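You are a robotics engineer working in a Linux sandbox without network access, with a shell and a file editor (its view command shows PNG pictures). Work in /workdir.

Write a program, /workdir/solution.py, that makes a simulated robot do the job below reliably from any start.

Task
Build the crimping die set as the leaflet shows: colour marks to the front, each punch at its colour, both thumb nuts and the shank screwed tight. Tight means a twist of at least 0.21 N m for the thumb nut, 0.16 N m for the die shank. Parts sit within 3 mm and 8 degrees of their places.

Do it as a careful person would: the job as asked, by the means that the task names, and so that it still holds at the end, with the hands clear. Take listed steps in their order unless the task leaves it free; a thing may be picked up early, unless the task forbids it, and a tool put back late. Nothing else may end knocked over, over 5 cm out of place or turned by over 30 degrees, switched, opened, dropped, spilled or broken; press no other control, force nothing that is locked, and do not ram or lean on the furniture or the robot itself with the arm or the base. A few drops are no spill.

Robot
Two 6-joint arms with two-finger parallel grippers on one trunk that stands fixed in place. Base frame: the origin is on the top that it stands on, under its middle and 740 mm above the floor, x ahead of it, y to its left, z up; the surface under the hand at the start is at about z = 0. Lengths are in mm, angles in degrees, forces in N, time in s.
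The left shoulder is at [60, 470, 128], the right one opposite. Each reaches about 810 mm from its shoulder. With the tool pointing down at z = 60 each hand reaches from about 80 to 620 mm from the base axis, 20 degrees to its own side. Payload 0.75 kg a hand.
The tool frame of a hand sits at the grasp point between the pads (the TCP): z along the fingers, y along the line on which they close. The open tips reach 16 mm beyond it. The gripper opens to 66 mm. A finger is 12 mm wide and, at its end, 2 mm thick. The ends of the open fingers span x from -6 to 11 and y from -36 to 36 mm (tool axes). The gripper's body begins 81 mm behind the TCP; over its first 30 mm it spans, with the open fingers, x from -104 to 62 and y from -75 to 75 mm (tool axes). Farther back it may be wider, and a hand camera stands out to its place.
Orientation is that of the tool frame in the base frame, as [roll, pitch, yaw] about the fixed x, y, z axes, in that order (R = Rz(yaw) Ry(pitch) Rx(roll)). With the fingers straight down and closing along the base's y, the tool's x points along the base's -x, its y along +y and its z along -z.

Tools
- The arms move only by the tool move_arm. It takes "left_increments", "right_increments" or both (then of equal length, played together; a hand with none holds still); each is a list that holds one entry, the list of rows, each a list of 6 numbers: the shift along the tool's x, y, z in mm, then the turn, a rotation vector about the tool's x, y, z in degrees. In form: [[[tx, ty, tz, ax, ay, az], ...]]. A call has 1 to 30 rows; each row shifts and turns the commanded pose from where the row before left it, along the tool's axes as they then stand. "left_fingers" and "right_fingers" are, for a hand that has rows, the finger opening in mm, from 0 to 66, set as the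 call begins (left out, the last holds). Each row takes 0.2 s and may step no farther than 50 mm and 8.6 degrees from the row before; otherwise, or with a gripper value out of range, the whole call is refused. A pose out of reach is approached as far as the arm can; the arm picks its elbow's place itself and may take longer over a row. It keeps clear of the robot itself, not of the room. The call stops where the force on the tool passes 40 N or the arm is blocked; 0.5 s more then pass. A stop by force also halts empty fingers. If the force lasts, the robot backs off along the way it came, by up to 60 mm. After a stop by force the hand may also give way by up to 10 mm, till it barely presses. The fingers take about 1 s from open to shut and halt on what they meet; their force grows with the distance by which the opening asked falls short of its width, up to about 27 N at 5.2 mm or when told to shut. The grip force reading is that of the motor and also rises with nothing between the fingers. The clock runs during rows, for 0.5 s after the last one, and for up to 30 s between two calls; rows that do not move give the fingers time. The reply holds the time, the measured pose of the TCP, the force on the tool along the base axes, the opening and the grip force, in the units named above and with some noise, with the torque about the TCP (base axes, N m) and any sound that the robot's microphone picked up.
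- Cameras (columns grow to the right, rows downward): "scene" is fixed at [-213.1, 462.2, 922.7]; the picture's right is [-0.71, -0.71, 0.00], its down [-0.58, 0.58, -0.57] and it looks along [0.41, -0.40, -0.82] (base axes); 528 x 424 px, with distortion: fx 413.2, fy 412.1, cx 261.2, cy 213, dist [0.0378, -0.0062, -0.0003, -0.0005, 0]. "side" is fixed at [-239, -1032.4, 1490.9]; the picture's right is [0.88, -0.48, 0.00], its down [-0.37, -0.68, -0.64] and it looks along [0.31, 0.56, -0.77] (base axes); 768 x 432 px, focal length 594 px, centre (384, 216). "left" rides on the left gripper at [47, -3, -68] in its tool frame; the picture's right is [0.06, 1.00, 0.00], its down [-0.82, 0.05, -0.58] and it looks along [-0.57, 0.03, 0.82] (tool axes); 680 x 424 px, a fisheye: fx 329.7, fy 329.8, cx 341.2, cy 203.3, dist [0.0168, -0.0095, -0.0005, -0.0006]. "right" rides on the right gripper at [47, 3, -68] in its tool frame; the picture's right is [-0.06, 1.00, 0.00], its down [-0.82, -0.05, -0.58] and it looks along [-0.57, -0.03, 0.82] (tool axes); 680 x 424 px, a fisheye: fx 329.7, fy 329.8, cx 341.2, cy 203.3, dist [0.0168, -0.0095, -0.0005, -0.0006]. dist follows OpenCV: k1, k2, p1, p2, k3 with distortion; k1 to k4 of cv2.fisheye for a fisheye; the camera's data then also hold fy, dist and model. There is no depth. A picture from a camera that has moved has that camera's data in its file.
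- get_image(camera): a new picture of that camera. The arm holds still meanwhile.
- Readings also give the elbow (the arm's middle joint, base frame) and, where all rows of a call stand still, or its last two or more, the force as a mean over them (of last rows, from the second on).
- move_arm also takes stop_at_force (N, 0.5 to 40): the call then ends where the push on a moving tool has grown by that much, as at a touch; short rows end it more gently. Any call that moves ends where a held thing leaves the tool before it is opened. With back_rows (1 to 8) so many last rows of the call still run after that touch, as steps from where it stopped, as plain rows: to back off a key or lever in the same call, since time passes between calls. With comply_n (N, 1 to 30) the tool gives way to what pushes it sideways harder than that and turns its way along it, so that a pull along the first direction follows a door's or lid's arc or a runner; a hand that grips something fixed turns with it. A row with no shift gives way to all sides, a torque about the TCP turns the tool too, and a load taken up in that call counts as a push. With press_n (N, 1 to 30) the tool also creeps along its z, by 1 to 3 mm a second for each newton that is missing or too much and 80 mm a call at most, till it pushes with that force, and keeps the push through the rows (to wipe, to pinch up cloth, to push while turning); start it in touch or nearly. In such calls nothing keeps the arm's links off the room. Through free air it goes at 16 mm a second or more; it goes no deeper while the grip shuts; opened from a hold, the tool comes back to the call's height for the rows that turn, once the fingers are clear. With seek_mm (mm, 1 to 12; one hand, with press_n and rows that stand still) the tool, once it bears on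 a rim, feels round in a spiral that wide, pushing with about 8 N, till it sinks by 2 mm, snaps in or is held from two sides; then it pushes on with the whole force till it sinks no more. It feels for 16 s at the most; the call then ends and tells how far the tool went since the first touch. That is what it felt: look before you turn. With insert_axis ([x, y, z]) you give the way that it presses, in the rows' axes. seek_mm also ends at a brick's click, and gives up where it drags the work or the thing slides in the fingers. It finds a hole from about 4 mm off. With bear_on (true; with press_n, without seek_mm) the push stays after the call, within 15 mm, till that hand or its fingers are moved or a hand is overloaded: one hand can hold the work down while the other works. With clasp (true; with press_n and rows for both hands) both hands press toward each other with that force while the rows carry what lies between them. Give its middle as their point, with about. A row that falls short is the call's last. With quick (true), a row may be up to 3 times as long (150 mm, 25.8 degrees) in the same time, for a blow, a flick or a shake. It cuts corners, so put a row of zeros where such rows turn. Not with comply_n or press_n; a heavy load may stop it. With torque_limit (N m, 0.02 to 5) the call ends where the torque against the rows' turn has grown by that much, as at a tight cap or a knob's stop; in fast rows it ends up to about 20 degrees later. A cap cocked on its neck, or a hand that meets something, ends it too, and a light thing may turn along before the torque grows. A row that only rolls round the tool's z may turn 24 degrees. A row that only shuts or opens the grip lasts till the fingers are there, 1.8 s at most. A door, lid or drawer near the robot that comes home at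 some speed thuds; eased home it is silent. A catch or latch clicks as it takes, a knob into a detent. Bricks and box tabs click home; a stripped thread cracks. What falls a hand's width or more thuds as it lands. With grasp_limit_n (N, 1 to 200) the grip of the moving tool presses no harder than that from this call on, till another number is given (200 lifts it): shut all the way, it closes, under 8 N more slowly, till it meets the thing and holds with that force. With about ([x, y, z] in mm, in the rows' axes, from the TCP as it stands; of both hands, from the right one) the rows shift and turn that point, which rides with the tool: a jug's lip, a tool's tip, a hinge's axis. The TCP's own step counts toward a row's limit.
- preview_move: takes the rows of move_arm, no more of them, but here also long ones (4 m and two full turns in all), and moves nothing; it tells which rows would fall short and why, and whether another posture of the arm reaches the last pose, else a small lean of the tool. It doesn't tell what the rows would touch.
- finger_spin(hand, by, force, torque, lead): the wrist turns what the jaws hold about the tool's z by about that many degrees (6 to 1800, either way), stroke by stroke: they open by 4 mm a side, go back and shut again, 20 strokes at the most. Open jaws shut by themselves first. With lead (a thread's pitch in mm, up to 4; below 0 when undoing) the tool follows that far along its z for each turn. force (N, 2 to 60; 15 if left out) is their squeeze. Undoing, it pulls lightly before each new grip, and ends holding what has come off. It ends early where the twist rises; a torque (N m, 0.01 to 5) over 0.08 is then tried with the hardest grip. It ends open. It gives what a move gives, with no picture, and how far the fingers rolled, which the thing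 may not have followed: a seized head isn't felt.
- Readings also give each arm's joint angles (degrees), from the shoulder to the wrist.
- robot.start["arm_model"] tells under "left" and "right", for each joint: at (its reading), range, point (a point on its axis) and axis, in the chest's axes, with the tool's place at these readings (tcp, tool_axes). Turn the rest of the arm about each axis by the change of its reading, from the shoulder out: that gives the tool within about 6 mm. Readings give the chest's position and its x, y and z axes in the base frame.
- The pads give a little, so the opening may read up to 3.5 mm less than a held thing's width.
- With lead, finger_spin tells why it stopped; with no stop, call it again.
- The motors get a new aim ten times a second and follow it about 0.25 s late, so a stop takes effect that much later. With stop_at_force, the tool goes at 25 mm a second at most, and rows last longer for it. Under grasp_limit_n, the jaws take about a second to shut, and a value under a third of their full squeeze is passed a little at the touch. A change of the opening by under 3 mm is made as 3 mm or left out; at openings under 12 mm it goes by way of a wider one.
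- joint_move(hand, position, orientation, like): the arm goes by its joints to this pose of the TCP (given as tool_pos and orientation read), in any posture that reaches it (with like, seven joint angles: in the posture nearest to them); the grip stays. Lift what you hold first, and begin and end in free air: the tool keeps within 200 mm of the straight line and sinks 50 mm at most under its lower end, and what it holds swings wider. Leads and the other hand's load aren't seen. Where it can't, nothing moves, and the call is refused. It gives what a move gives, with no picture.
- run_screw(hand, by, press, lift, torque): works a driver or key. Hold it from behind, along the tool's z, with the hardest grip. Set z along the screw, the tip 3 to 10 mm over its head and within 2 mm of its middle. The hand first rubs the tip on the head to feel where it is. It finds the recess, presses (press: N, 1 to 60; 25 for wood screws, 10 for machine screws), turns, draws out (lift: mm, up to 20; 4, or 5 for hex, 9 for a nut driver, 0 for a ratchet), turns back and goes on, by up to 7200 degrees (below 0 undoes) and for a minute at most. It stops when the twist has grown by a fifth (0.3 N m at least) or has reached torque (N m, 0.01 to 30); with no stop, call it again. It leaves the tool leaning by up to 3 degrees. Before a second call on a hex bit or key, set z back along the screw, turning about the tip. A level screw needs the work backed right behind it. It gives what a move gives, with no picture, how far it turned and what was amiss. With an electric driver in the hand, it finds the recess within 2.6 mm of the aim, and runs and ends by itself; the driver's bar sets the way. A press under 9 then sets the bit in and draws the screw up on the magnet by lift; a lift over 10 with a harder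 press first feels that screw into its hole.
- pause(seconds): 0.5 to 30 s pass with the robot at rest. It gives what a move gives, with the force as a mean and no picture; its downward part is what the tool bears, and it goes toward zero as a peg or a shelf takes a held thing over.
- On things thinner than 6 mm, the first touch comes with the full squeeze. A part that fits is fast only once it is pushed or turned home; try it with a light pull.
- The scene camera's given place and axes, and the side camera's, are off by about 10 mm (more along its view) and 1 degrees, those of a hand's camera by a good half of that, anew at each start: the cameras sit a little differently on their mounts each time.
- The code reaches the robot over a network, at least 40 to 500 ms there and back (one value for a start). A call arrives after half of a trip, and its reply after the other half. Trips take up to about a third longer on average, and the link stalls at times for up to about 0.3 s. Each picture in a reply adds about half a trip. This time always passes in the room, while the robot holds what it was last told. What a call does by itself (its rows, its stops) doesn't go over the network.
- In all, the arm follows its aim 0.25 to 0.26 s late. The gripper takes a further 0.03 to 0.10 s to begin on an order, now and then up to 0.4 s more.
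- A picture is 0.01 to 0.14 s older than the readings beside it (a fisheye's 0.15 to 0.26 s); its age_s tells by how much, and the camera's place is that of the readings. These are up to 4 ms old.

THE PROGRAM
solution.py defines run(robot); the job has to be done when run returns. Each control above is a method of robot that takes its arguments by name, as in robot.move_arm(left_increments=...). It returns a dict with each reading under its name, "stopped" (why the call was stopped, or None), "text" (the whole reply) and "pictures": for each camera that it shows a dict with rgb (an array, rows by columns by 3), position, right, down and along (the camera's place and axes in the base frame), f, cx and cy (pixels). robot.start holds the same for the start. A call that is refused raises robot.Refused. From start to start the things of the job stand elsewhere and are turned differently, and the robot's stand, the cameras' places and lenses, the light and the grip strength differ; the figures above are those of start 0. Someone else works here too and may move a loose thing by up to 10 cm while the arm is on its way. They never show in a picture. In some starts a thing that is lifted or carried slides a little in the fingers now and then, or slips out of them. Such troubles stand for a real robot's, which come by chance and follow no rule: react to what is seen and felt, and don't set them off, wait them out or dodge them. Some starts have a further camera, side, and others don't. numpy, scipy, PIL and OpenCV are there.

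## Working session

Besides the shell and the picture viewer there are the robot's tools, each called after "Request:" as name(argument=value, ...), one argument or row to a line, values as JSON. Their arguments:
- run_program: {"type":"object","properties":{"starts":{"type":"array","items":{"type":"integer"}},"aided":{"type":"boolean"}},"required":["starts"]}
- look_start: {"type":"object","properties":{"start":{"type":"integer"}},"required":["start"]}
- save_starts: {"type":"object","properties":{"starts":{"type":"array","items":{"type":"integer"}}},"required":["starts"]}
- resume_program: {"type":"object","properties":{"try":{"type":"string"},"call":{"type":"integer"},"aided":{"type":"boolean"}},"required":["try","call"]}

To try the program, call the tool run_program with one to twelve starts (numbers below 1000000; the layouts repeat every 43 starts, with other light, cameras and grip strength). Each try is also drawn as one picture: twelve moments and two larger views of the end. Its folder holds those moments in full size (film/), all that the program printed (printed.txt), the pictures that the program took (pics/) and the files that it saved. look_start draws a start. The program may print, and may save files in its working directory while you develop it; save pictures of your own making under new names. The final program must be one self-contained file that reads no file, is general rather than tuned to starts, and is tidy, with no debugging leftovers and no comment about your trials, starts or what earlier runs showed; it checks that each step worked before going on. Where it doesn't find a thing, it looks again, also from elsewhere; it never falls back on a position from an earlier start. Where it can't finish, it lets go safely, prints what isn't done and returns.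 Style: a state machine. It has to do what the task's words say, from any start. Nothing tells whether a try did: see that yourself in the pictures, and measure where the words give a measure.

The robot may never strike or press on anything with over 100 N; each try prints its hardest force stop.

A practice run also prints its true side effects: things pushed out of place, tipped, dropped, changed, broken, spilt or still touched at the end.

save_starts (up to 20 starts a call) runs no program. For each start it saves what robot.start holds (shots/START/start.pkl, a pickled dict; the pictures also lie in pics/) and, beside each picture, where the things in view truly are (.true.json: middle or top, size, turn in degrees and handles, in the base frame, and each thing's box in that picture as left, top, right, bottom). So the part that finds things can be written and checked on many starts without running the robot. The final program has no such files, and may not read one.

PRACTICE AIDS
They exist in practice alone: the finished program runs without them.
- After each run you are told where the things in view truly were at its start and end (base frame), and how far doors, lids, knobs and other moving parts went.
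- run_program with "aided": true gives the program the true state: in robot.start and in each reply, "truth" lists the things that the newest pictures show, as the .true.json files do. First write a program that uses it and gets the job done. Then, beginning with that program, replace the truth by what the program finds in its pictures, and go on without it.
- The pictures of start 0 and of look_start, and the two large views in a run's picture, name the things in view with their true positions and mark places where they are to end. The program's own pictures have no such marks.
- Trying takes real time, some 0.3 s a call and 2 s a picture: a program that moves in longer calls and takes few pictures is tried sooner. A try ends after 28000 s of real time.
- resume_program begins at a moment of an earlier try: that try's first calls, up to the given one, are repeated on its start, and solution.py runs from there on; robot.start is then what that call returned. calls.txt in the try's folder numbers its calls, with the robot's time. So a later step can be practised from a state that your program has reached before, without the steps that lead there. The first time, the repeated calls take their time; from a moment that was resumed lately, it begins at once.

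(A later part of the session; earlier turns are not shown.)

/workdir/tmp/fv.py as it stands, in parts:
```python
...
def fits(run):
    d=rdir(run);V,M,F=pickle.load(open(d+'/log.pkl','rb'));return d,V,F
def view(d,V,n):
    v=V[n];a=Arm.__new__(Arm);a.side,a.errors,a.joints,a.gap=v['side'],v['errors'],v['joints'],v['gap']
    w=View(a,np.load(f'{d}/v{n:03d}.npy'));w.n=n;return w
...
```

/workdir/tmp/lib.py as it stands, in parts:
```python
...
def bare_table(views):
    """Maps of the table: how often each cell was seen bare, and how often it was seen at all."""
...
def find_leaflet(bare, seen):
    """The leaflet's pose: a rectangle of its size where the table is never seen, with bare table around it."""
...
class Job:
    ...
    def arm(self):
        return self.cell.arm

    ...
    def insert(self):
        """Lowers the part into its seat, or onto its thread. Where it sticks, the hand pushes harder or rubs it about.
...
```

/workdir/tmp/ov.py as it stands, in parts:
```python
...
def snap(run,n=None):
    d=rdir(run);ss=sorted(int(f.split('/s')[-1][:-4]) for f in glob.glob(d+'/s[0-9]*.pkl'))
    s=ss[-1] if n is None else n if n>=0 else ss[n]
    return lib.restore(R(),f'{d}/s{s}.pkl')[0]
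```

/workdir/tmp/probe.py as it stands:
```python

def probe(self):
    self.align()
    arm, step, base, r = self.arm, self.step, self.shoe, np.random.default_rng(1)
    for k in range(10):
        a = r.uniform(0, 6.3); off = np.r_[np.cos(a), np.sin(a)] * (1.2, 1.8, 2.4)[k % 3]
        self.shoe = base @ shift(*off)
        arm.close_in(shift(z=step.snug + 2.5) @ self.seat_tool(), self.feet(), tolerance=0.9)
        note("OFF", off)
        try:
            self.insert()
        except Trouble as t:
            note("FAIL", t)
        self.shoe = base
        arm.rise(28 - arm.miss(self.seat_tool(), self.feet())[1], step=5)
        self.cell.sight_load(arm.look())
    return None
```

```bash
cd /workdir && head -c 29000 src/9_job.py
```

```text
# ---------------------------------------------------------------- the job

TRIES, RELAYS = 7, 8        # setbacks, and moves by way of the table, allowed within one step of the leaflet
SEARCH_LEANS = (-12, 0, 12), (22, 12, 0), (6, 18, -12)
STROKE = 114.0              # how far the wrist turns either way when it screws: as much as one call can watch
SPARE_TORQUE = 0.11         # applied beyond what counts as tight, in N m


class Job:
    """The state machine. Each state is a method that returns the next state, or raises Trouble."""

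    def __init__(self, robot):
        self.cell = Cell(robot)
        self.bench = self.cell.bench
        self.step = self.part = self.move = None
        self.seat = None            # the part's pose on the shoe that is aimed at
        self.shoe = None            # the shoe's pose as the working arm last saw it
        self.setbacks = self.relays = 0
        self.refused = []           # postures that did not work
        self.tight = set()
        self.idle_torque = 0.1      # what the wrist reads while it turns freely

    @property
    def arm(self):
        return self.cell.arm

    def open_steps(self):
        done = [part.step for part in self.bench.parts if part.step]
        return [step for step in STEPS if step not in done or (step.torque and step not in self.tight)]

    def run(self, state):
        while state:
            note(f"== {state.__name__} t={self.arm.t:.0f} calls={CALLS[0]}"); snapshot(self, state)  #D
            try:
                state = state()
            except Exception as trouble:        # whatever went wrong, the hands are to end safe and clear
                if not isinstance(trouble, Trouble): note("TROUBLE CRASH", __import__("traceback").format_exc())  #D
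                print(f"{state.__name__}: {trouble}")
                note("TROUBLE", trouble); self.troubles = getattr(self, "troubles", 0) + 1  #D
                if self.troubles > STOP_AFTER: break  #D
                self.setbacks += 1
                state = None if state == self.finish else self.recover if self.setbacks <= TRIES else self.finish
        missing = [step.kind.name for step in self.open_steps()]
        print("Not done: " + ", ".join(missing) if missing else "The die set is built.")

    def survey(self):
        cell, bench = self.cell, self.bench
        views = cell.survey()
        for arm in cell.arms:
            arm.sightings.clear()
            cell.sight_fingers(arm, views)
        bare, seen = bare_table(views + cell.calibrate_on_shoe(views))
        leaflet = find_leaflet(bare, seen)
        if leaflet is not None:
            bench.leaflet = leaflet_shape().moved(leaflet)
        bench.bare, self.shoe = bare, bench.shoe
        bench.update(views)
        note("memory", __import__("resource").getrusage(0).ru_maxrss // 1024)  #D
        pickle.dump((self.bench.shoe, {a.side: a.errors for a in cell.arms}), open("cal.pkl", "wb"))  #D
        return self.choose

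    def choose(self):
        """Picks the next part and plans its move; like parts may take each other's seats."""
        steps = sorted(self.open_steps(), key=lambda step: not (self.part and self.part.step is step))
        if not steps:
            return self.finish
        if STOP_AT == len(STEPS) - len(steps): return None  #D
        self.step = steps[0]
        if self.part and self.part.step is self.step:
            return self.return_to_thread
        parts = [part for part in self.bench.loose if part.kind is self.step.kind]
        if not parts or any(part.searches < 2 for part in self.bench.missing):
            return self.search
        parts = [part for part in parts if self.bench.by_shoe(part.pose[:3, 3], 8)] or parts
        options = [(self.planner(part, step).plan(), part, step) for part in parts for step in steps if step.kind is part.kind]
        options = [option for option in options if option[0]]
        if not options and (self.refused or not all(part.cramped for part in parts)):
            self.refused.clear()
            for part in parts:
                part.cramped = True
            return self.choose
        options = options or self.clearing(parts)
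        if not options:
            raise Trouble(f"no way to move the {self.step.kind.name}")
        self.move, self.part, self.step = min(options, key=lambda option: option[0].cost)
        self.seat = inverse(self.bench.shoe) @ self.move.target
        note("plan", self.part.kind.name, self.part.rest.name, self.part.place[:2, 3], self.move.arm.side, self.move.cost, self.move.rest and self.move.rest.name, self.move.target[:3, 3], self.move.arm.joints_for(self.move.target @ self.move.grasp))  #D
        return self.approach

    def planner(self, part, step, *ignored):
        return Planner(self.cell.arms, self.bench, part, step, self.refused, ignored)

    def clearing(self, blocked):
        """A move that takes away a neighbour that is in the way of one of the blocked parts, best one that alone is."""
        options = []
        for part in blocked:
            spaces = {other: other.shape.clearance(part.shape.cloud, 90) for other in self.bench.loose if other is not part and other.kind is not RACK}
            near = [other for other, space in spaces.items() if space < 90]
            if near and self.planner(part, self.step, *near).plan():
                options += [(self.planner(part, self.step, other).plan() is None, spaces[other], other, part) for other in near]
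        for _, _, other, part in sorted(options, key=lambda option: option[:2]):
            if move := self.planner(other, self.step).put_aside(part):
                return [(move, other, self.step)]
        return []

    def search(self):
        """Looks for a missing part: where it was last known to be, on the shoe, and then over the whole table.

        Each search looks at another slant. A part that is not due yet is left for later after two of them.
        """
        part = min(self.bench.missing, key=lambda part: (min(part.searches, 2), part.kind is not self.step.kind))
        leans = SEARCH_LEANS[part.searches % len(SEARCH_LEANS)]
        spots = [] if part.place is None else list(part.place[:2, 3] + ((0, 0), (-90, 0), (0, 110), (90, 0), (0, -110)))
        spots.insert(1 if spots and self.bench.by_shoe(part.place[:3, 3], 40) else len(spots), None)
        seats = [shift(z=z) @ step.seat for step in self.open_steps() if step.kind is part.kind is self.step.kind
                 for z in np.linspace(0, THREAD_LENGTH, 3 if step.torque else 1)]
        for spot in spots + [(x, side * y) for side in (-1, 1) for x, y in SURVEY_SPOTS]:
            if self.cell.inspect_shoe(part, seats) if spot is None else self.cell.look_for(part, np.r_[spot, 0.0], leans):
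                part.searches = 0
                return self.take_in(part)
        part.searches += 1
        raise Trouble(f"the {part.kind.name} was not found")

    def take_in(self, part):
        """A part that was found may have fallen into a seat that is due."""
        placed = inverse(self.bench.shoe) @ part.pose
        for step in self.open_steps():
            if step.kind is part.kind is self.step.kind and step.holds(placed):
                self.part, self.step, self.seat = part, step, step.seat @ about_z(heading(placed))
                part.step, part.rest, part.place = step, None, shift(z=THREAD_LENGTH * bool(step.torque)) @ self.seat
                return self.choose if step.torque else self.next_step
        return self.choose

    def next_step(self):
        self.setbacks, self.relays, self.refused, self.cell.strictness = 0, 0, [], 1.0
        self.arm.aim_known = False
        return self.choose

    def approach(self):
        """Brings the open fingers over the part, and looks twice that it lies as planned."""
        cell, part, move = self.cell, self.part, self.move
        planned, opening = part.pose, spans(part, move.grasp)[1]
        hover = shift(z=HOVER) @ planned @ move.grasp
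        cell.use(move.arm)
        cell.travel(hover, OPEN if KEEP_OUT.clearance(apply(hover, gripper_cloud(OPEN))) > 20 else opening)
        self.sight_part(planned)
        over = np.vstack(part.shape.corners)[:, 2].max() - apply(part.pose @ move.grasp, TIP)[2] + 4
        self.arm.close_in(shift(z=over + 7) @ part.pose @ move.grasp, tolerance=2, opening=opening)
        self.sight_part(part.pose)
        self.arm.close_in(shift(z=over) @ part.pose @ move.grasp)
        return self.grasp

    def sight_part(self, expected):
        part = self.part
        if not self.cell.sight_part(self.arm.look(), part):
            part.rest = None
            raise Trouble(f"the {part.kind.name} is not where it was")
        change = twist(inverse(expected) @ part.pose)
        if norm(change[:3]) > 9 or norm(change[3:]) > 12:
            raise Trouble(f"the {part.kind.name} lies otherwise than planned")

    def refuse(self):
        """Notes that the part could not be taken like this; its place is to be found anew."""
        self.refused.append((self.arm.side, self.arm.joints))
        self.part.rest = None

    def grasp(self):
        arm, part = self.arm, self.part
        width, opening = spans(part, self.move.grasp)
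        left = arm.lower(part.pose @ self.move.grasp, lambda left: 6 if left > 8 else 3, force=6)
        if left > 3.5:
            self.refuse()
            raise Trouble(f"the fingers met something beside the {part.kind.name}")
        arm.set_fingers(0)
        note("  gap", arm.friction * 10, arm.gap, width, arm.grip, twist(inverse(part.pose @ self.move.grasp) @ arm.tool))  #D
        if not -4.5 < arm.gap - width < 1.5:
            arm.set_fingers(opening)
            self.refuse()
            raise Trouble(f"the fingers did not close on the {part.kind.name}")
        held = inverse(arm.tool) @ part.pose
        planned = inverse(self.move.grasp)
        planned[[0, 2], 3] = held[[0, 2], 3]
        self.cell.load, self.cell.held, arm.weight = part, planned, part.kind.weight
        part.place, part.rest = part.pose, None
        return self.lift

    def lift(self):
        if self.part.kind in PUNCHES:
            self.arm.rise(30, step=6)
        else:
            self.arm.rise(8)
        self.cell.get_clear(0)
        self.arm.rise(35)
        self.check_load(self.arm.look())
        if 100 + STEPS.index(self.step) in DROP and not getattr(self.part, "dropped", 0) and not self.move.rest:  #D
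            arm = self.arm; self.part.dropped = 1; r = np.random.default_rng(int(arm.t * 10)); self.troubles = getattr(self, "troubles", 0) - 1  #D
            tools = [shift(z=r.uniform(30, 70)) @ arm.tool @ pose(turn=r.uniform(28, 50) * np.r_[unit(r.normal(size=2)), 0]) for _ in range(20)]  #D
            self.cell.travel(next(t for t in tools if arm.room(t) > 5 and free_space(self.bench.obstacles() + KEEP_OUT, self.cell.cloud(), t) > 15)); arm.set_fingers(arm.gap + 12); arm.set_fingers(0); raise Trouble("DROP " + self.step.kind.name)  #D
        return self.set_down if self.move.rest else self.align

    def check_load(self, view):
        if self.arm.gap < 3 or not self.cell.sight_load(view):
            raise Trouble(f"the {self.part.kind.name} is not seen between the fingers")

    def set_down(self):
        """Sets the held part on the table. If it is unclear how it hangs, or much has gone wrong with it, it is then looked at anew."""
        cell, arm, part, move = self.cell, self.arm, self.part, self.move
        cell.travel(shift(z=55) @ move.target @ inverse(cell.held))
        if arm.gap < 3:
            raise Trouble(f"the {part.kind.name} has left the fingers")
        seen = cell.sight_load(arm.look())
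        goal, middle = move.target @ inverse(cell.held), apply(cell.held, (0, 0, part.kind.height / 2))
        left = arm.lower(shift(z=-4) @ goal, lambda left: 7 if left > 16 and seen else 2.5, force=4, points=middle) - 4
        if left > 8.5 and seen:
            self.bench.rule_out(move.target[:3, 3])
            raise Trouble(f"the {part.kind.name} met something over the table")
        self.let_go()
        part.rest, part.place, part.cramped = move.rest if seen and self.setbacks < 3 else None, move.place, False
        self.back_off(50)
        self.relays += 1
        if self.relays > RELAYS:
            raise Trouble(f"the {self.step.kind.name} gets no nearer to its seat")
        return self.choose

    def let_go(self, by=None):
        """Opens the fingers by so much, or as far as there is room."""
        arm, obstacles = self.arm, self.bench.obstacles(self.part)
        arm.weight = 0.0
        arm.relax()
        roomy = (by for by in (26, 21, 16) if obstacles.clearance(apply(arm.tool, gripper_cloud(arm.gap + by)) + (0, 0, 3)) > 3)
        arm.set_fingers(arm.gap + (by or next(roomy, 11)))
        self.cell.load = None

    def back_off(self, height):
        self.arm.rise(16, step=8)
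        self.arm.rise(height - 16)

    def seat_tool(self):
        """The tool's pose that would put the held part in its seat."""
        return self.shoe @ self.seat @ inverse(self.cell.held)

    def feet(self):
        """Points of the held part that have to be right for it to go in, in the tool frame."""
        reach = 0.75 * self.part.kind.shape.bounds[:, 1, 0].max() * bool(self.part.kind.period)
        return apply(self.cell.held, [(-reach, 0, 0), (reach, 0, 0)])

    def sight_shoe(self, view, without=None):
        self.shoe = self.cell.sight_assembly(view, self.shoe, without)
        if self.shoe is None:
            raise Trouble("the shoe is not where it was")

    def sight_seat(self):
        """Takes a picture, and measures in it both the held part and its seat."""
        cell, view = self.cell, self.arm.look()
        self.check_load(view)
        self.sight_shoe(view)
        for host in (part for part in self.bench.parts if part.kind is self.step.host):
            fit = cell.sight_seated(view, self.shoe, host, (0.7, 0.7, 0.7, 0.4, 0.4, 0.5))
            if fit.support > 0.5:
                self.shoe = self.shoe @ fit.pose @ inverse(host.place)

    def peek_at_seat(self, over):
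        """A plate hides the shoe from the hand's camera: the seat is measured from either side of it."""
        cell, shoes = self.cell, []
        obstacles, cloud = self.bench.obstacles(), cell.cloud()
        for side in (1, -1):
            back, across = unit(over[:3, 0] * (1, 1, 0)), side * over[:3, 1] * (1, 1, 0)
            tools = [shift(*a * back + b * across) @ over for a, b in ((55, 65), (25, 65), (55, 45), (0, 60), (90, 45))]
            tool = next((tool for tool in tools if self.arm.room(tool) > 1 and free_space(obstacles, cloud, tool) > 10), None)
            if tool is not None:
                cell.travel(tool)
                self.sight_seat()
                shoes.append(self.shoe)
        if not shoes:
            raise Trouble("there is no room to look past the plate")
        self.shoe = shoes[0] @ untwist(twist(inverse(shoes[0]) @ shoes[-1]) / 2)

    def align(self):
        """Brings the held part over its seat, looking from ever nearer."""
        cell, arm, step = self.cell, self.arm, self.step
        self.shoe = self.bench.shoe
        heights = np.linspace(max(PILLAR_TOP + 8 - step.seat[2, 3], step.entry + 32), step.entry + ENTRY_HOVER, 6)
        height = next((z for z in heights if arm.room(shift(z=z) @ self.seat_tool()) > 1), heights[-1])
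        hidden = step.kind in PLATES
        sight = (lambda: self.check_load(arm.look())) if hidden else self.sight_seat
        if hidden:
            self.peek_at_seat(shift(z=min(height, step.entry + 22)) @ self.seat_tool())
        cell.travel(shift(z=height) @ self.seat_tool())
        if DROP and not getattr(self.part, "dropped", 0) and step.kind not in (PUNCH_PLATE, TOP_PLATE) and STEPS.index(step) in DROP:  #D
            self.part.dropped = 1; r = np.random.default_rng(int(arm.t * 10)); arm.nudge(shift(*r.normal(size=2) * r.choice([4, 25]), 8) @ arm.tool); arm.set_fingers(arm.gap + 12); arm.set_fingers(0); self.troubles = getattr(self, "troubles", 0) - 1; raise Trouble("DROP " + step.kind.name)  #D
        sight()
        arm.close_in(shift(z=max(step.entry + 5, step.snug + 11)) @ self.seat_tool(), self.feet(), tolerance=1.5)
        if step.snug + 13 < step.entry:
            if arm.lower(shift(z=step.snug + 11) @ self.seat_tool(), lambda left: 7, force=5, points=self.feet()) > 4:
                raise Trouble(f"the {step.kind.name} does not go over the pillar's end")
        sight()
        arm.close_in(shift(z=step.snug + (4 if step.kind is PUNCH_PLATE else 2.5)) @ self.seat_tool(), self.feet(), tolerance=0.5)
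        return self.insert

    def push_in(self, force):
        """Lowers the held part until it bears on something; gives how far it then is beside its seat and over it."""
        arm, step = self.arm, self.step
        arm.lower(shift(z=-3) @ self.seat_tool(), lambda left: FINE_STEP if left > step.snug else 3 if left < 11 or step.torque else 7,
                  force=force, points=self.feet(), guided=step.snug - 3)
        self.cell.sight_load(arm.look())
        note("  left", *arm.miss(self.seat_tool(), self.feet()))  #D
        return arm.miss(self.seat_tool(), self.feet())

    def insert(self):
        """Lowers the part into its seat, or onto its thread. Where it sticks, the hand pushes harder or rubs it about.

        The punch plate is rubbed in at once: it would tip in the fingers if only one of its holes found its bush.
        """
        step, left, drift = self.step, 0.0, np.zeros(2)
        home, force = (THREAD_LENGTH + 3.5, 4) if step.torque else (step.drop + 3, 7)
        for rubbing in (step.kind is PUNCH_PLATE, True, True):
            if rubbing:
                height, radius = (step.snug + 0.5, 3.7) if step.kind in PLATES else (left, 3)
                drift = np.clip(self.arm.rub(shift(*-drift, height - 4) @ self.seat_tool(), radius), -3.5, 3.5)
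                note("  rub", *self.arm.miss(self.seat_tool(), self.feet()), drift)  #D
            aside, left = self.push_in(force)
            if home < left < step.snug - 0.3:
                aside, left = self.push_in(force + 4)
            if left <= home or aside > 5:
                break
        if aside > 5 or left > max(home, min(8, step.snug - 4)):
            raise Trouble(f"the {step.kind.name} sticks {aside:.0f} mm beside its seat and {left:.0f} mm over it")
        if step.kind is NUT and left < 1.5:
            self.cell.held = self.cell.held @ shift(z=NUT.height - left) @ about_y(180)
            raise Trouble("the thumb nut slides down the stud: it must be upside down")
        return self.start_thread if step.torque else self.release

    def start_thread(self):
        """Gives the part its first turn while it is still pressed onto the stud."""
        arm, part = self.arm, self.part
        arm.roll(min(150, arm.joints[5] + 120), down=0.5, torque_limit=0.2)
        self.let_go(14)
        part.step, part.place = self.step, shift(z=THREAD_LENGTH) @ self.seat
        return self.run_down

    def around_thread(self):
        """The tool's pose in which the fingers lie around the part on its thread, rolled as they are."""
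        tool = levelled(self.arm.tool @ about_x(180)) @ about_x(180)
        height = max(self.part.place[2, 3], self.step.seat[2, 3] + 3) + self.part.kind.pinch + TIP[2]
        tool[:3, 3] = apply(self.shoe, np.r_[self.step.seat[:2, 3], height])
        return tool

    def return_to_thread(self):
        """Brings an open hand back to a part that is on its thread but not tight yet."""
        cell, part, move = self.cell, self.part, self.planner(self.part, self.step).rejoin()
        if not move:
            self.refused.clear()
            raise Trouble(f"no way to reach the {part.kind.name} on its thread")
        cell.use(move.arm)
        self.shoe = self.bench.shoe
        cell.travel(shift(z=part.kind.height + 10) @ move.target @ move.grasp, part.kind.width + 16)
        if not self.sight_thread():
            part.step, part.place = None, move.target
            raise Trouble(f"the {part.kind.name} is not on its thread")
        self.arm.close_in(shift(z=part.kind.height - part.kind.pinch + 6) @ self.around_thread())
        self.arm.lower(self.around_thread(), lambda left: 4, force=5)
        return self.run_down

    def sight_thread(self):
        """Measures how far the part on the thread still is from its seat; tells whether it is seen there."""
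        cell, part, view = self.cell, self.part, self.arm.look()
        self.sight_shoe(view, without=part)
        fit = cell.sight_seated(view, self.shoe, part, (0.7, 0.7, 3, 1, 1, 1))
        risen = fit.pose[2, 3] > part.place[2, 3] + 3
        if fit.support > (0.6 if risen else 0.3):
            part.place = shift(z=np.clip(fit.pose[2, 3] - self.seat[2, 3], 0, THREAD_LENGTH)) @ self.seat
        return fit.support > 0.3

    def regrip(self, angle):
        """Turns the open hand to this angle, centres it on the part and shuts it."""
        arm, kind = self.arm, self.part.kind
        arm.roll(angle)
        goal = self.around_thread()
        for _ in range(4):
            aside, over = arm.miss(goal, (0, 0, 8))
            if aside < 1 and abs(over) < 1.8:
                break
            arm.nudge(goal)
        if max(np.abs(arm.miss(goal, (0, 0, 8)))) > 4:
            raise Trouble(f"the fingers do not get around the {kind.name}")
        arm.set_fingers(0)
        note("  regrip", *arm.miss(goal, (0, 0, 8)), arm.gap, arm.force)  #D
        if abs(arm.gap - kind.width) > 2.5:
            self.let_go(14)
            raise Trouble(f"the fingers did not close on the {kind.name}")

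    def run_down(self):
        """Screws the part down, stroke by stroke, until it starts to resist."""
        arm, part = self.arm, self.part
        for _ in range(16):
            arm.roll(0)
            self.sight_thread()
            self.regrip(-STROKE)
            lead = THREAD_PITCH * STROKE / 180
            free = arm.roll(STROKE, down=lead + 1, torque_limit=0.15)
            note("  stroke", free, arm.joints[5], arm.torque[2], arm.gap, arm.force)  #D
            resisting = not free or arm.torque[2] > self.idle_torque + 0.1
            if not resisting:
                self.idle_torque = 0.7 * self.idle_torque + 0.3 * arm.torque[2]
            self.let_go(14)
            if resisting:
                return self.tighten
            part.place = shift(z=-lead) @ part.place
        raise Trouble(f"the {part.kind.name} does not come to its seat")

    def twist_up(self):
        """Turns on in small steps, never back, until the twist is safely over what is asked or the fingers slip."""
        arm, gap, twists = self.arm, self.arm.gap, [0.0]
        while max(twists) - 0.15 < twists[-1] < self.step.torque + SPARE_TORQUE and arm.gap > gap - 1.2 and len(twists) < 22:
            arm.roll(arm.aim[5] + 3.5)
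            twists.append(arm.torque[2] - self.idle_torque)
        note("  tighten", self.idle_torque, np.array(twists) * 10, gap, arm.gap, arm.force)  #D
        arm.set_fingers(arm.gap + 14)
        arm.relax()
        return max(twists)

    def tighten(self):
        step = self.step
        for angle in (0, 11, -17, 28):
            self.arm.roll(angle)
            self.sight_thread()
            self.regrip(angle)
            reached = self.twist_up()
            if reached < 0.08:
                return self.run_down
            if self.part.place[2, 3] > self.seat[2, 3] + 4.2:
                raise Trouble(f"the {step.kind.name} jams before its seat")
            if reached > step.torque + 0.75 * SPARE_TORQUE:
                self.tight.add(step)
                self.part.place = self.seat
                self.back_off(45)
                return self.verify
        raise Trouble(f"the fingers slip on the {step.kind.name}")

    def release(self):
        part = self.part
        self.let_go()
        part.step, part.place = self.step, self.seat
        self.back_off(45)
        return self.verify

    def verify(self):
        """Checks that the part sits in its seat: from where the hand is, then also from elsewhere."""
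        cell, part, agreeing, expected = self.cell, self.part, 0, 0
        target = apply(self.shoe @ self.seat, (0, 0, part.kind.height / 2))
        for leans in (None, (15, 25), (-12, 0)):
            view = cell.view_of(self.arm, target, (170, 210, 260), leans) if leans else self.arm.look()
            shoe = view and cell.sight_assembly(view, self.bench.shoe, without=part)
            if shoe is not None:
                fit = cell.sight_seated(view, shoe, part, (1.5, 1.5, 3, 3, 3, 3))
                off = twist(inverse(self.seat) @ fit.pose)
                placed = norm(off[:2]) < 3.2 and -4 < off[2] < (5.5 if self.step.torque or part.kind is BUSH else 4) and norm(off[3:]) < 7
                agreeing += fit.support * fit.count * (placed and not cell.is_other_plate(view, part.kind, shoe @ fit.pose))
                expected += fit.count
                if agreeing > 0.45 * expected + 4:
                    self.shoe = shoe
                    return self.next_step
        self.tight.discard(self.step)
        part.step, part.place, self.shoe = None, self.bench.shoe @ self.seat, None
        raise Trouble(f"the {part.kind.name} is not seen in its seat")

    def recover(self):
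        """Gets the hand clear after a setback, and works out what is in it."""
        cell, arm, part = self.cell, self.arm, self.part
        if self.bench.bare is None:
            return self.survey
        cell.strictness = np.interp(self.setbacks, (1, 4), (1, 0.65))
        if "out of reach" in arm.text or "robot's body" in arm.text:
            self.refused.append((arm.side, arm.joints))
        arm.set_fingers(arm.opening)
        if cell.load and arm.gap < 3:
            part.place, cell.load, arm.weight = arm.tool @ cell.held, None, 0.0
            note("LOST", part.kind.name, part.place[:3, 3], apply(inverse(self.bench.shoe), part.place[:3, 3]))  #D
        cell.get_clear()
        arm.aim_known = False
        if self.shoe is None:
            self.shoe = cell.find_shoe_again()
        if not cell.load:
            return self.choose
        overturned = (arm.tool @ cell.held)[2, 2] < 0 and part.kind not in PUNCHES
        return self.put_down if self.move.rest or overturned or (self.setbacks % 3 == 0 and part.kind not in PUNCHES) else self.align

    def put_down(self):
        """Plans to set the held part on the table, so that it can be taken anew."""
        move = self.planner(self.part, self.step).put_down(self.arm, inverse(self.cell.held))
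        if not move:
            raise Trouble(f"no place to put the {self.part.kind.name} down")
        self.move = move
        return self.set_down

    def finish(self):
        """Sets down whatever is still in the hand, and takes the hands clear."""
        if self.cell.load:
            try:
                self.cell.get_clear()
                self.put_down()()
            except Trouble:
                self.arm.lower(shift(z=-400) @ self.arm.tool, lambda left: 6, force=4)
                self.let_go()
        self.cell.get_clear()
        self.cell.park()


def run(robot):
    job = Job(robot)
    job.run(job.survey)
```

```bash
cd /workdir && tail -c +29001 src/9_job.py; cat src/99_dev.py; cat build.py; cat tmp/fv.py; cat tmp/ed.py; cat tmp/t73.py
```

```text
def _fixed(robot):  #D
    kinds = list(dict.fromkeys([s.kind for s in STEPS] + [RACK]))  #D
    return [robot, Arm, Bench, Cell, Job, Part, Move, Shape] + kinds + STEPS + [r for k in kinds for r in k.rests] + [Rest]  #D
def snapshot(job, state):  #D
    ids = {id(o): i for i, o in enumerate(_fixed(job.arm.robot))}  #D
    class P(pickle.Pickler):  #D
        def persistent_id(self, o): return ids.get(id(o))  #D
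    P(open(f"s{CALLS[0]}.pkl", "wb")).dump((job, state.__name__, CALLS[0]))  #D
def restore(robot, path):  #D
    fixed = _fixed(robot)  #D
    class U(pickle.Unpickler):  #D
        def persistent_load(self, i): return fixed[i]  #D
    job, name, CALLS[0] = U(open(path, "rb")).load()  #D
    return job, name  #D
_run = run  #D
def run(robot):  #D
    if robot.start["t"] < 1: return _run(robot)  #D
    job, name = restore(robot, RESUME)  #D
    for k, v in vars(Job(robot)).items(): vars(job).setdefault(k, v)  #D
    for k, v in vars(Cell(robot)).items(): vars(job.cell).setdefault(k, v)  #D
    for a in job.cell.arms: [vars(a).setdefault(k, v) for k, v in vars(Arm(robot, a.side)).items()]  #D
    job.run(getattr(job, STATE or name))  #D
import glob,sys,re
opt=dict(a.split('=') for a in sys.argv[1:] if '=' in a)
src=''.join(open(f).read() for f in sorted(glob.glob('src/[0-9]*.py'),key=lambda f:f.replace('99','z')))
res=glob.glob('/workdir/runs/'+opt['r'].replace('/','*/s')+'.pkl')[0] if 'r' in opt else None
src+=f"DROP = [{opt.get('drop','')}]  #D\n"
src+=f"RESUME, STATE, STOP_AT, STOP_AFTER = {res!r}, {opt.get('state')!r}, {opt.get('at',99)}, {opt.get('after',99)}  #D\n"
if 'final' in sys.argv: src=''.join(l for l in src.splitlines(True) if not l.rstrip().endswith('#D'))
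compile(src,'s','exec')
if 'lib' not in sys.argv: open('solution.py','w').write(src)
if 'final' not in sys.argv: open('tmp/lib.py','w').write(src)
if opt.get('state')=='probe': open('solution.py','a').write(open('tmp/probe.py').read()+'Job.probe=probe\n')
import sys; sys.path.insert(0,'tmp')
from ov import *
KINDS={s.kind.name:s.kind for s in STEPS}
def fits(run):
    d=rdir(run);V,M,F=pickle.load(open(d+'/log.pkl','rb'));return d,V,F
def view(d,V,n):
    v=V[n];a=Arm.__new__(Arm);a.side,a.errors,a.joints,a.gap=v['side'],v['errors'],v['joints'],v['gap']
    w=View(a,np.load(f'{d}/v{n:03d}.npy'));w.n=n;return w
if __name__=='__main__':
    ims=[];half,sc,cols=float(sys.argv[1]),float(sys.argv[2]),int(sys.argv[3])
    for run,idx in zip(sys.argv[4::2],sys.argv[5::2]):
        d,V,F=fits(run)
        for n in eval(idx):
            f=[f for f in F if f[1]==n and f[0]!='shoe'];f=f[0] if f[0][0]=='load' else f[-1];v=view(d,V,n)
            ims.append(draw(v,[(KINDS[f[2]].shape,f[4],v.covers())],half,sc,label=f'{f[0]} {f[5]:.2f}'))
    mont(ims,cols)
import glob
def sub(n, a, b, c=1):
    path=glob.glob(f'/workdir/src/{str(n).split("_")[0]}_*.py')[0]
    s=open(path).read(); assert a in s, (path,a); open(path,'w').write(s.replace(a,b,c))
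def method(n, name, new):
    """replace a method/function (by name) with new text"""
    import re
    path=glob.glob(f'/workdir/src/{str(n).split("_")[0]}_*.py')[0]; L=open(path).read().split('\n')
    i=next(i for i,l in enumerate(L) if re.match(rf'\s*def {name}\(',l)); ind=len(L[i])-len(L[i].lstrip())
    j=i+1
    while j<len(L) and (not L[j].strip() or len(L[j])-len(L[j].lstrip())>ind): j+=1
    while not L[j-1].strip(): j-=1
    if not new.strip(): j+=1
    open(path,'w').write('\n'.join(L[:i]+(new.strip('\n').split('\n') if new.strip() else [])+L[j:]))
import sys; sys.path.insert(0,'tmp')
from fv import *
np.set_printoptions(precision=0,suppress=True)
def lpose(sh):
    c=sh.corners[0];m=(c[0]+c[1])/2;u=unit(c[8]-c[0]);return on_table(*m[:2],np.degrees(np.arctan2(u[1],u[0])))
for dd in sorted(glob.glob('/workdir/runs/*/log.pkl')):
    run=dd.split('/')[-2]
    if not glob.glob(f'/workdir/runs/{run}/s[0-9]*.pkl') or run<'054' or run[:3]=='056': continue
    try: d,V,F=fits(run);job=snap(run,-2)
    except Exception as e: continue
    L=lpose(job.bench.leaflet);P=np.array([x['centre'] for v in V[:32] for x in v['truth'] or []]);Q=apply(inverse(L),P)
    i=Q[:,0].argmax();print(run[4:],L[:2,3],round(heading(L)),Q[i,:2],end=' | ')
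d,V,F=fits('058_start55');job=snap('058_start55',905);L=lpose(job.bench.leaflet);print(apply(inverse(L),[(477,-378,0),(600,-376,0),(211,-317,0)]))
s=Shape().loop([(0,-210,0),(118,-210,278),(118,210,278),(0,210,0)],8).line((0,-210,0),(195,-210,0),20)
mont([draw(view(d,V,n),[(s+Shape().box(1,1,0,1),L,Shape())],330,0.6,centre=(340,212)) for n in (150,151,161)],3)
```

```bash
cd /workdir && cat src/5_arm.py
```

```text
# ---------------------------------------------------------------- the arms

class Trouble(Exception):
    """A step did not go as planned."""


FRICTION = np.array([0.26, 0.5, 0.45, 0.09, 0.1, 0.3])       # how far a joint trails its command
JOINT_TOLERANCE = np.array([0.02, 0.025, 0.035, 0.06, 0.06, 0.15])
SOFTNESS = 0.45e-3          # of the shoulder and the elbow, in degrees per N mm
FINE_STEP = 2.3             # the shortest step that the arm follows well


class Arm:
    """One arm, its calibration, and the ways to move it. All poses taken and given are true poses."""

    def __init__(self, robot, side):
        self.robot, self.side = robot, side
        self.errors = np.zeros(15)          # joint offsets, camera mount, place of the shoulder
        self.read(robot.start)
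        self.aim = self.joints              # joint angles of the commanded pose
        self.aim_known = False              # stops and screwing shift the commanded pose
        self.bias = np.zeros(6)             # what the commands need beyond sag and friction
        self.friction = FRICTION
        self.direction = np.zeros(6)        # in which each joint last turned
        self.opening = OPEN
        self.weight = 0.0                   # of what the hand holds, in N
        self.sightings = []

    def read(self, reply):
        side = self.side
        turn = Rotation.from_euler("xyz", reply[side + "_orientation"], degrees=True).as_rotvec(degrees=True)
        self.joints = backward(side, pose(reply[side + "_tool_pos"], turn))
        self.force = np.array(reply[side + "_wrist_force"], float)
        self.torque = np.array(reply[side + "_torque"], float)
        self.gap = reply[side + "_finger_gap"]
        self.grip = reply[side + "_grasp_force"]  #D
        self.text = reply.get("text", "")
        self.t = reply["t"]  #D

    def tool_at(self, joints, errors=None):
        errors = self.errors if errors is None else errors
        return shift(*errors[12:]) @ forward(self.side, joints + errors[:6])

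    def joints_for(self, tool):
        return backward(self.side, shift(*-self.errors[12:]) @ tool) - self.errors[:6]

    def room(self, tool):
        return joint_room(self.joints_for(tool))

    @property
    def tool(self):
        return self.tool_at(self.joints)

    @property
    def mount(self):
        return MOUNTS[self.side] @ untwist(self.errors[6:12])

    def sag(self, joints):
        """How far the commands have to lie beyond the joints to bear the weight of the arm and its load."""
        _, q2, q3, q4, q5, _ = np.radians(joints)
        upper, fore = np.sin(q2 + 0.2), np.sin(q2 + q3)
        hand = fore * np.cos(q5) + np.cos(q2 + q3) * np.sin(q5) * np.cos(q4)
        levers = np.array([0, UPPER_ARM * upper, 0, 0, 0, 0]) + np.array([0, 1, 1, 0, 0, 0]) * (FOREARM * fore + HAND * hand)
        own = np.array([0, -upper - 0.5 * fore, -0.62 * fore, 0.65 * np.sin(q4) * np.sin(q5) * fore, -0.45 * hand, 0])
        return own - SOFTNESS * self.weight * levers

    def holding_aim(self):
        """The command that holds the arm where it is; after a stop, the robot keeps it there like that."""
        return self.joints + self.sag(self.joints) + self.bias * (1, 1, 1, 0, 0, 0)

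    def look(self):
        reply = self.robot.get_image(camera=self.side)
        CALLS[0] += 1  #D
        view = View(self, reply["pictures"][self.side]["rgb"])
        view.n = len(VIEWS)  #D
        VIEWS.append(dict(side=self.side, tag="", joints=self.joints, gap=self.gap, errors=self.errors.copy(), t=self.t, truth=reply.get("truth")))  #D
        np.save(f"v{view.n:03d}.npy", view.rgb); pickle.dump((VIEWS, MOVES, FITS), open("log.pkl", "wb"))  #D
        return view

    def call(self, control, **arguments):
        CALLS[0] += 1  #D
        try:
            reply = getattr(self.robot, control)(**arguments)
        except self.robot.Refused as refusal:
            raise Trouble(f"{control} was refused: {refusal}") from refusal
        self.read(reply)
        if reply["stopped"] or "out of reach" in self.text:
            self.aim, self.aim_known = self.holding_aim(), False
            note("STOPPED", self.side, control, reply["stopped"], [l for l in self.text.split("\n") if "reach" in l])  #D
            return False
        return True

    def send(self, aims, opening=None, rest=0, **options):
        """Runs through the joint aims, one row each if it is short enough. Tells whether the arm got through unstopped."""
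        self.opening = self.opening if opening is None else float(np.clip(opening, 0, OPEN))
        path = [self.aim]
        for q in aims:
            step = twist(inverse(forward(self.side, path[-1])) @ forward(self.side, q))
            path += list(np.linspace(path[-1], q, 2 + int(max(norm(step[:3]) / 48, norm(step[3:]) / 8.3)))[1:])
        path += path[-1:] * rest
        for first in range(0, len(path) - 1, 30):
            tools = [forward(self.side, q) for q in path[first:first + 31]]
            rows = [twist(inverse(a) @ b).round(4).tolist() for a, b in zip(tools, tools[1:])]
            before = self.joints  #D
            if not self.call("move_arm", **{self.side + "_increments": [rows], self.side + "_fingers": self.opening}, **options):
                return False
            self.aim = path[first + len(rows)]
            MOVES.append((self.side, self.t, before, self.aim, self.joints, self.force, self.gap, self.grip, len(rows), self.aim_known))  #D
        return True

    def regain_aim(self):
        """Commands the present pose outright, so that the commanded pose is known again."""
        aim = self.joints + self.sag(self.joints) + np.clip(self.bias, -0.5, 0.5)
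        tool = forward(self.side, aim)
        self.aim_known = self.call(
            "joint_move", hand=self.side, position=tool[:3, 3].tolist(),
            orientation=Rotation.from_matrix(tool[:3, :3]).as_euler("xyz", degrees=True).tolist(),
            like=np.insert(aim * JOINT_SIGNS[self.side], 2, 0).tolist())
        self.aim, self.direction = aim if self.aim_known else self.aim, np.zeros(6)
        MOVES.append((self.side, self.t, self.joints, self.aim, self.joints, self.force, self.gap, self.grip, 0, self.aim_known))  #D

    def sweep(self, path, opening=None, speed=1.0):
        """Moves through free air along straight lines in joint space, starting and ending gently."""
        fine, start = [self.aim], self.joints
        for q in path:
            fine += list(np.linspace(fine[-1], q + self.sag(q), 13)[1:])
        tools = [forward(self.side, q) for q in fine]
        steps = np.array([twist(inverse(a) @ b) for a, b in zip(tools, tools[1:])])
        length = np.r_[0, np.cumsum(np.maximum(norm(steps[:, :3], 1) / (44 * speed), norm(steps[:, 3:], 1) / 7.6) + 1e-6)]
        pace = np.r_[0.3, 0.7, np.ones(max(0, int(np.ceil(length[-1] - 2)))), 0.7, 0.3]
        marks = np.cumsum(pace) / pace.sum() * length[-1]
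        aims = np.array([np.interp(marks, length, column) for column in np.transpose(fine)]).T
        directions = np.clip(4 * np.diff([start, *aims], axis=0), -1, 1)
        if not self.send(aims + self.friction * directions, opening, rest=1):
            raise Trouble(f"the {self.side} arm was stopped on its way")
        self.bias, self.direction = 0.5 * np.clip(path[-1] - self.joints, -0.6, 0.6), np.zeros(6)

    def nudge(self, goal, opening=None):
        """One straight move toward the goal that allows for the joints' friction, and learns from what is still missing."""
        start, end = self.tool, self.joints_for(goal)
        way = twist(inverse(start) @ goal)
        rows = 1 + int(np.ceil(max(norm(way[:3]) / 12, norm(way[3:]) / 3.5)))
        direction = np.sign(end - self.joints) * (abs(end - self.joints) > JOINT_TOLERANCE)
        path = [self.joints_for(start @ untwist(way * (1 - left ** 2))) for left in np.linspace(1, 0, rows + 1)[1:]]
        aims = [np.where(direction != 0, q + self.sag(q) + self.bias + direction * self.friction, self.aim) for q in path]
        if not self.send(aims, opening):
            raise Trouble(f"the {self.side} arm was stopped")
        self.learn(end, direction)

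    def learn(self, end, direction):
        missing, turned = abs(direction) * (end - self.joints), direction * self.direction < 0
        if abs(self.force[2] + self.weight) < 5:
            self.friction = np.clip(self.friction + 0.15 * turned * direction * missing, 0.4 * FRICTION, 2 * FRICTION)
        self.bias = np.clip(self.bias + (0.75 - 0.15 * turned) * missing, -3, 3)
        self.direction = np.where(direction != 0, direction, self.direction)

    def glide(self, aside, down):
        """A short step down that leaves the commanded orientation alone; the arm follows it more truly than any other.

        Of the shift aside, it makes as much as it can without a shoulder or an elbow turning back.
        """
        straight, wanted = (self.joints_for(shift(*part, -down) @ self.tool) - self.joints for part in ((0, 0), aside))
        share = min([1.0] + [0.85 * a / (a - b) for a, b in zip(straight[1:3], wanted[1:3]) if a * b < 0.15 * a * a])
        outward = rotation((0, 0, self.joints[0]))[:2, 0]
        way = np.sign(wanted[0]) * (abs(wanted[0]) > JOINT_TOLERANCE[0])
        end, start = self.joints + wanted, forward(self.side, self.aim)
        swing = end[0] + self.bias[0] + way * self.friction[0] - self.aim[0] if way else 0.0
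        wrist = start[:3, 3] - HAND * start[:3, 2] - SHOULDER[self.side]
        step = np.r_[max(share, 0.5) * (aside @ outward) * outward, -down] + rotation((0, 0, swing)) @ wrist - wrist
        parts = [1 - FINE_STEP / down, 1] if down > 2 * FINE_STEP else [1]
        if not self.send([backward(self.side, shift(*part * step) @ start) for part in parts]):
            raise Trouble(f"the {self.side} arm was stopped")
        self.learn(end, np.array([way, 0, 0, 0, 0, 0]))
        self.direction[1:3] = np.sign(straight[1:3])
        self.bias[1:3] = (self.aim - self.joints - self.sag(self.joints) - self.direction * self.friction)[1:3]

    def step_to(self, goal, points, opening=None):
        """Brings the points of the tool to where the goal puts them: by gliding, if that is enough."""
        off = np.atleast_2d(apply(goal, points) - apply(self.tool, points))
        x, y, z = middle = off.mean(0)
        onward = np.sign(self.joints_for(shift(z=-1) @ self.tool) - self.joints)[1:3] @ self.direction[1:3] == 2
        turned = norm(twist(inverse(self.tool) @ goal)[3:]) > 1.2 or norm((off - middle)[:, :2], 1).max() > 0.45
        if onward and not turned and z < -1 and np.hypot(x, y) < 3 and opening in (None, self.opening):
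            self.glide(middle[:2], max(-z, FINE_STEP))
            self.how = "g"  #D
        else:
            self.nudge(goal, opening)
            self.how = "n"  #D

    def miss(self, goal, points=TIP):
        """How far points of the tool are from where the goal would put them: sideways at the most, and over it."""
        off = np.atleast_2d(apply(self.tool, points) - apply(goal, points))
        return norm(off[:, :2], 1).max(), off[:, 2].mean()

    def close_in(self, goal, points=TIP, tolerance=1.0, opening=None):
        """Comes down to the goal through free air in short steps; starts over if the points end outside the tolerance."""
        trace = []  #D
        for attempt in range(5):
            if attempt:
                self.nudge(shift(z=5.5 * FINE_STEP) @ goal)
            for height in FINE_STEP * np.array([4, 3, 2, 1, 0]):
                if height < self.miss(goal, points)[1] - 1.3 and (height in (0, 2 * FINE_STEP) or tolerance < 1.2):
                    self.step_to(shift(z=height) @ goal, points, opening)
                    trace.append(self.how + "%.1f/%.1f" % self.miss(goal, points))  #D
            if self.miss(goal, points)[0] < tolerance * (1 + attempt / 3):
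                break
        note("   close", *trace)  #D

    def lower(self, goal, steps, force=8.0, points=TIP, guided=-np.inf):
        """Goes down the goal's vertical until it is there or bears on something; gives the height that is left.

        steps gives the step for a height. Below the height guided, the tool keeps to the line that it is led along.
        """
        free, bias, stalls = [], self.bias.copy(), 0
        trace = []  #D
        while (left := self.miss(goal, points)[1]) > 1:
            step = min(steps(left), left)
            self.step_to(shift(z=-step) @ self.tool if left < guided else shift(z=left - step) @ goal, points)
            gone = left - self.miss(goal, points)[1]
            push = self.force[2] + self.weight - np.clip(np.median(free[-4:] or [1]), 0, 3)
            trace.append(self.how + "%.1f/%.1f" % self.miss(goal, points) + f":{self.force[2]:.0f}")  #D
            if gone > 0.6 * step and push < force:
                free.append(self.force[2] + self.weight)
                bias, stalls = self.bias.copy(), 0
            else:
                stalls += 1
                if push > 2 * force or (gone < 0.5 * step and push > force) or stalls > 6:
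                    break
        note("   lower", *trace)  #D
        self.bias = bias
        return self.miss(goal, points)[1]

    def rise(self, height, step=100.0):
        """Goes straight up, correcting after each step."""
        start = self.tool
        for z in np.linspace(0, height, int(np.ceil(height / step)) + 1)[1:]:
            goal = shift(z=z) @ start
            if self.room(goal) > -2:
                self.nudge(goal)

    def set_fingers(self, opening):
        self.send([], opening, rest=4)

    def relax(self):
        """Takes back whatever the command lies beyond the arm's place, so that nothing springs when the fingers open."""
        tool, push = forward(self.side, self.joints), self.force + (0, 0, self.weight)
        levers = np.array([forward(self.side, self.joints + 0.01 * axis)[:3, 3] - tool[:3, 3] for axis in np.eye(6)[:3]]) / np.radians(0.01)
        neutral = self.joints + self.sag(self.joints)
        if self.aim_known:
            self.bias[:3] = np.clip(self.aim[:3] + SOFTNESS * levers @ push - neutral[:3], -0.7, 0.7)
        self.send([self.holding_aim()])
        self.direction = np.zeros(6)

    def roll(self, to, down=0.0, opening=None, **options):
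        """Turns the last joint to this angle while sinking a little. Tells whether it got there unstopped."""
        aim = self.aim + self.joints_for(shift(z=-down) @ self.tool) - self.joints
        rows = 1 + int(abs(to - self.aim[5]) / 8)
        return self.send(np.linspace(self.aim, np.r_[aim[:5], to], rows + 1)[1:], opening, rest=1, **options)

    def rub(self, goal, radius):
        """Circles about the goal's vertical, ever wider and then back, so that a load that bears on a rim can drop in.

        Pressing down bends the arm sideways as well; gives how far the tool ends beside that vertical.
        """
        start, turns = self.tool, np.arange(1, 61) / 12
        radii = radius * np.interp(turns, (0, 3.5, 4, 5), (0.12, 1, 1, 0))
        sink = twist(inverse(start) @ goal)
        path = [self.joints_for(shift(*r * rotation((0, 0, 360 * turn))[:2, 0]) @ start @ untwist(sink * min(1, turn)))
                for r, turn in zip(radii, turns)]
        directions = np.clip(np.diff([self.joints, *path], axis=0) / JOINT_TOLERANCE, -1, 1)
        if not self.send([q + self.sag(q) + self.bias + way * self.friction for q, way in zip(path, directions)]):
            raise Trouble(f"the {self.side} arm was stopped")
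        self.direction = np.zeros(6)
        return (apply(self.tool, TIP) - apply(goal, TIP))[:2]

    def note_sighting(self, view, thing, fit):
        """Keeps a fit of the shoe or the fingers for the calibration."""
        doubt = np.linalg.inv(fit.information + 1e-4 * np.eye(6)) + np.diag(np.square([0.25] * 3 + [0.1] * 3))
        self.sightings.append((thing, view.joints, inverse(view.camera) @ fit.pose, np.linalg.cholesky(np.linalg.inv(doubt)).T))

    def misfit(self, errors, shoe):
        mount = MOUNTS[self.side] @ untwist(errors[6:12])
        expected = np.array([1, 0.5, 0.5, 5, 5, 5, 8, 8, 8, 0.7, 0.7, 0.7, 10, 10, 10])
        terms = [errors / expected]
        for thing, joints, seen, weight in self.sightings:
            frame = inverse(shoe) @ self.tool_at(joints, errors) if thing == "shoe" else np.eye(4)
            terms.append(weight @ twist(frame @ mount @ seen))
        return np.concatenate(terms)


VIEWS, MOVES, CALLS, FITS = [], [], [0], []  #D
def calibrate(arms, shoe):
    """Fits the arms' errors and the shoe's place to all sightings; gives the shoe's pose."""
    def misfit(x):
        return np.concatenate([arm.misfit(errors, on_table(*x[:3])) for arm, errors in zip(arms, x[3:].reshape(-1, 15))])

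    start = np.r_[shoe[:2, 3], heading(shoe), np.concatenate([arm.errors for arm in arms])]
    best = least_squares(misfit, start, loss="soft_l1", f_scale=2, max_nfev=8).x
    for arm, errors in zip(arms, best[3:].reshape(-1, 15)):
        arm.errors = errors
    note("calib", best[:3], [len(a.sightings) for a in arms], float(np.sqrt((misfit(best) ** 2).mean())), *[a.errors for a in arms])  #D
    return on_table(*best[:3])
```

```bash
cd /workdir && cat tmp/ov.py; grep -n "def leaflet_shape" -A14 src/2_shapes.py; grep -n "LEAFLET" src/*.py; ls runs | tail -30; du -sh runs; df -h . | tail -1
```

```text
import sys,glob; sys.path.insert(0,'tmp')
from lib import *
import lib
lib.note=lambda *a:None
class R: pass
def rdir(run): return glob.glob(f'/workdir/runs/{run}*')[0]
def state(run,n):
    """job snapshot right after view n was taken, and the view"""
    d=rdir(run);V=pickle.load(open(d+'/log.pkl','rb'))[0];v=V[n]
    ss=sorted(int(f.split('/s')[-1][:-4]) for f in glob.glob(d+'/s[0-9]*.pkl'))
    for s in ss:
        job,name=lib.restore(R(),f'{d}/s{s}.pkl')
        if max(a.t for a in job.cell.arms)>v['t']+1e-3: break
        prev=job,name
    job=prev[0] if PREV[0] else job
    a=[a for a in job.cell.arms if a.side==v['side']][0];a.joints,a.gap=v['joints'],v['gap']
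    w=View(a,np.load(f'{d}/v{n:03d}.npy'));w.n=n
    return job,w
PREV=[False]
def draw(view,items,half=70,sc=3,centre=None,label='',gain=1.0):
    """items: (shape,place,covers)"""
    sh,pl,_=items[0]
    c=view.pixels(apply(pl,np.vstack(sh.corners)).mean(0)) if centre is None else np.array(centre,float)
    M=np.float32([[-sc,0,sc*(c[0]+half)],[0,-sc,sc*(c[1]+half)]])
    im=cv2.warpAffine(np.clip(view.rgb[...,::-1]*gain,0,255).astype(np.uint8),M,(int(2*half*sc),)*2,flags=cv2.INTER_CUBIC)
    for (sh,pl,cov),col in zip(items,((0,255,0),(255,0,255),(255,255,0))):
        p,_=view.visible(sh,pl,cov)
        for q in view.pixels(apply(pl,p)): cv2.circle(im,tuple(np.round((M@np.r_[q,1])*8).astype(int).tolist()),9,col,-1,cv2.LINE_AA,3)
    cv2.putText(im,f'{view.n} {label}',(4,16),0,.5,(0,255,255),2);return im
def mont(ims,cols):
    while len(ims)%cols: ims.append(ims[0]*0)
    cv2.imwrite('/workdir/tmp/a.png',np.vstack([np.hstack(ims[i:i+cols]) for i in range(0,len(ims),cols)]))
if __name__=='__main__':
    ims=[];half,sc,cols=float(sys.argv[1]),float(sys.argv[2]),int(sys.argv[3])
    for run,idx in zip(sys.argv[4::2],sys.argv[5::2]):
        for n in eval(idx):
            job,v=state(run,n);p=job.part
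            P=v.tool@job.cell.held if job.cell.load else job.shoe@p.place if p.step else p.pose if p.rest else p.place
            it=[(p.kind.shape,P,v.covers())]
            if job.cell.load and job.shoe is not None and not job.move.rest: it.append((job.bench.assembly(),job.shoe,job.cell.covers(v)))
            ims.append(draw(v,it,half,sc))
    mont(ims,cols)
def snap(run,n=None):
    d=rdir(run);ss=sorted(int(f.split('/s')[-1][:-4]) for f in glob.glob(d+'/s[0-9]*.pkl'))
    s=ss[-1] if n is None else n if n>=0 else ss[n]
    return lib.restore(R(),f'{d}/s{s}.pkl')[0]
260:def leaflet_shape(width=LEAFLET_WIDTH):
261-    """The leaflet on its easel; x runs back from the middle of its lower edge."""
262-    section = (0, 0), (0, 8), (118, 278), (130, 278), (LEAFLET_DEPTH, 0)
263-    return Shape().solid([(x, y, z) for x, z in section for y in (-width / 2, width / 2)])
264-
265-
src/2_shapes.py:257:LEAFLET_WIDTH, LEAFLET_DEPTH = 420.0, 195.0
src/2_shapes.py:260:def leaflet_shape(width=LEAFLET_WIDTH):
src/2_shapes.py:262:    section = (0, 0), (0, 8), (118, 278), (130, 278), (LEAFLET_DEPTH, 0)
src/4b_finder.py:26:        inside = (back > 0) & (back < 70) & (abs(along) < LEAFLET_WIDTH / 2)
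src/4b_finder.py:27:        around = (back > -24) & (back < 70) & (abs(along) < LEAFLET_WIDTH / 2 + 24) & ~inside
048_start30
048_start31
049_start26
049_start29
049_start30
052_start0
053_start29
054_start15
054_start29
054_start30
054_start43
054_start6
054_start8
055_start44
055_start45
055_start46
055_start47
055_start48
055_start6
056_start48
057_start49
057_start50
057_start51
057_start52
057_start53
058_start54
058_start55
058_start56
058_start57
058_start58
10G	runs
/dev/vda        252G   12G   70G  15% /
```

```bash
cd /workdir && python build.py lib && cat > tmp/t80.py <<'E'
import sys; sys.path.insert(0,'tmp')
from fv import *
import os
for dd in sorted(glob.glob('/workdir/runs/*/log.pkl')):
    run=dd.split('/')[-2]
    if run<'054' or run[:3]=='056' or os.path.exists(f'tmp/bare_{run}.npz'): continue
    try:
        d,V,F=fits(run);job=snap(run,-2)
    except Exception as e:
        print(run,e); continue
    n=next(int(l.split('calls=')[1]) for l in open(d+'/notes.txt') if l.startswith('== choose'))
    views=[]
    for i in range(min(32,len(V))):
        if not os.path.exists(f'{d}/v{i:03d}.npy'): continue
        v=view(d,V,i); v.arm.errors=next(a.errors for a in job.cell.arms if a.side==v.arm.side); views.append(v)
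    if len(views)<20: print(run,'few'); continue
    bare,seen=bare_table(views)
    np.savez(f'tmp/bare_{run}.npz',bare=bare,seen=seen); print(run,len(views),find_leaflet(bare,seen)[:2,3],flush=True)
E
time python tmp/t80.py
```

```text
054_start15 32 [552. -72.]
054_start29 32 [ 484. -148.]
054_start30 32 [560. -52.]
054_start43 32 [564.  12.]
054_start6 32 [576. -96.]
054_start8 32 [540. -64.]
055_start44 32 [520. -40.]
055_start45 32 [508. -80.]
055_start46 32 [512. -84.]
055_start47 32 [516. -92.]
055_start48 32 [520. 100.]
055_start6 32 [576. -96.]
057_start49 32 [576. -96.]
057_start50 32 [ 532. -104.]
057_start51 32 [540. -64.]
057_start52 32 [560.  72.]
057_start53 32 [568.   4.]
058_start54 32 [ 532. -104.]
058_start55 32 [680. 416.]
058_start56 32 [ 520. -120.]
058_start57 32 [544. -92.]
058_start58 32 [552. -72.]
real	0m26.300s
user	0m46.161s
sys	0m3.327s
```

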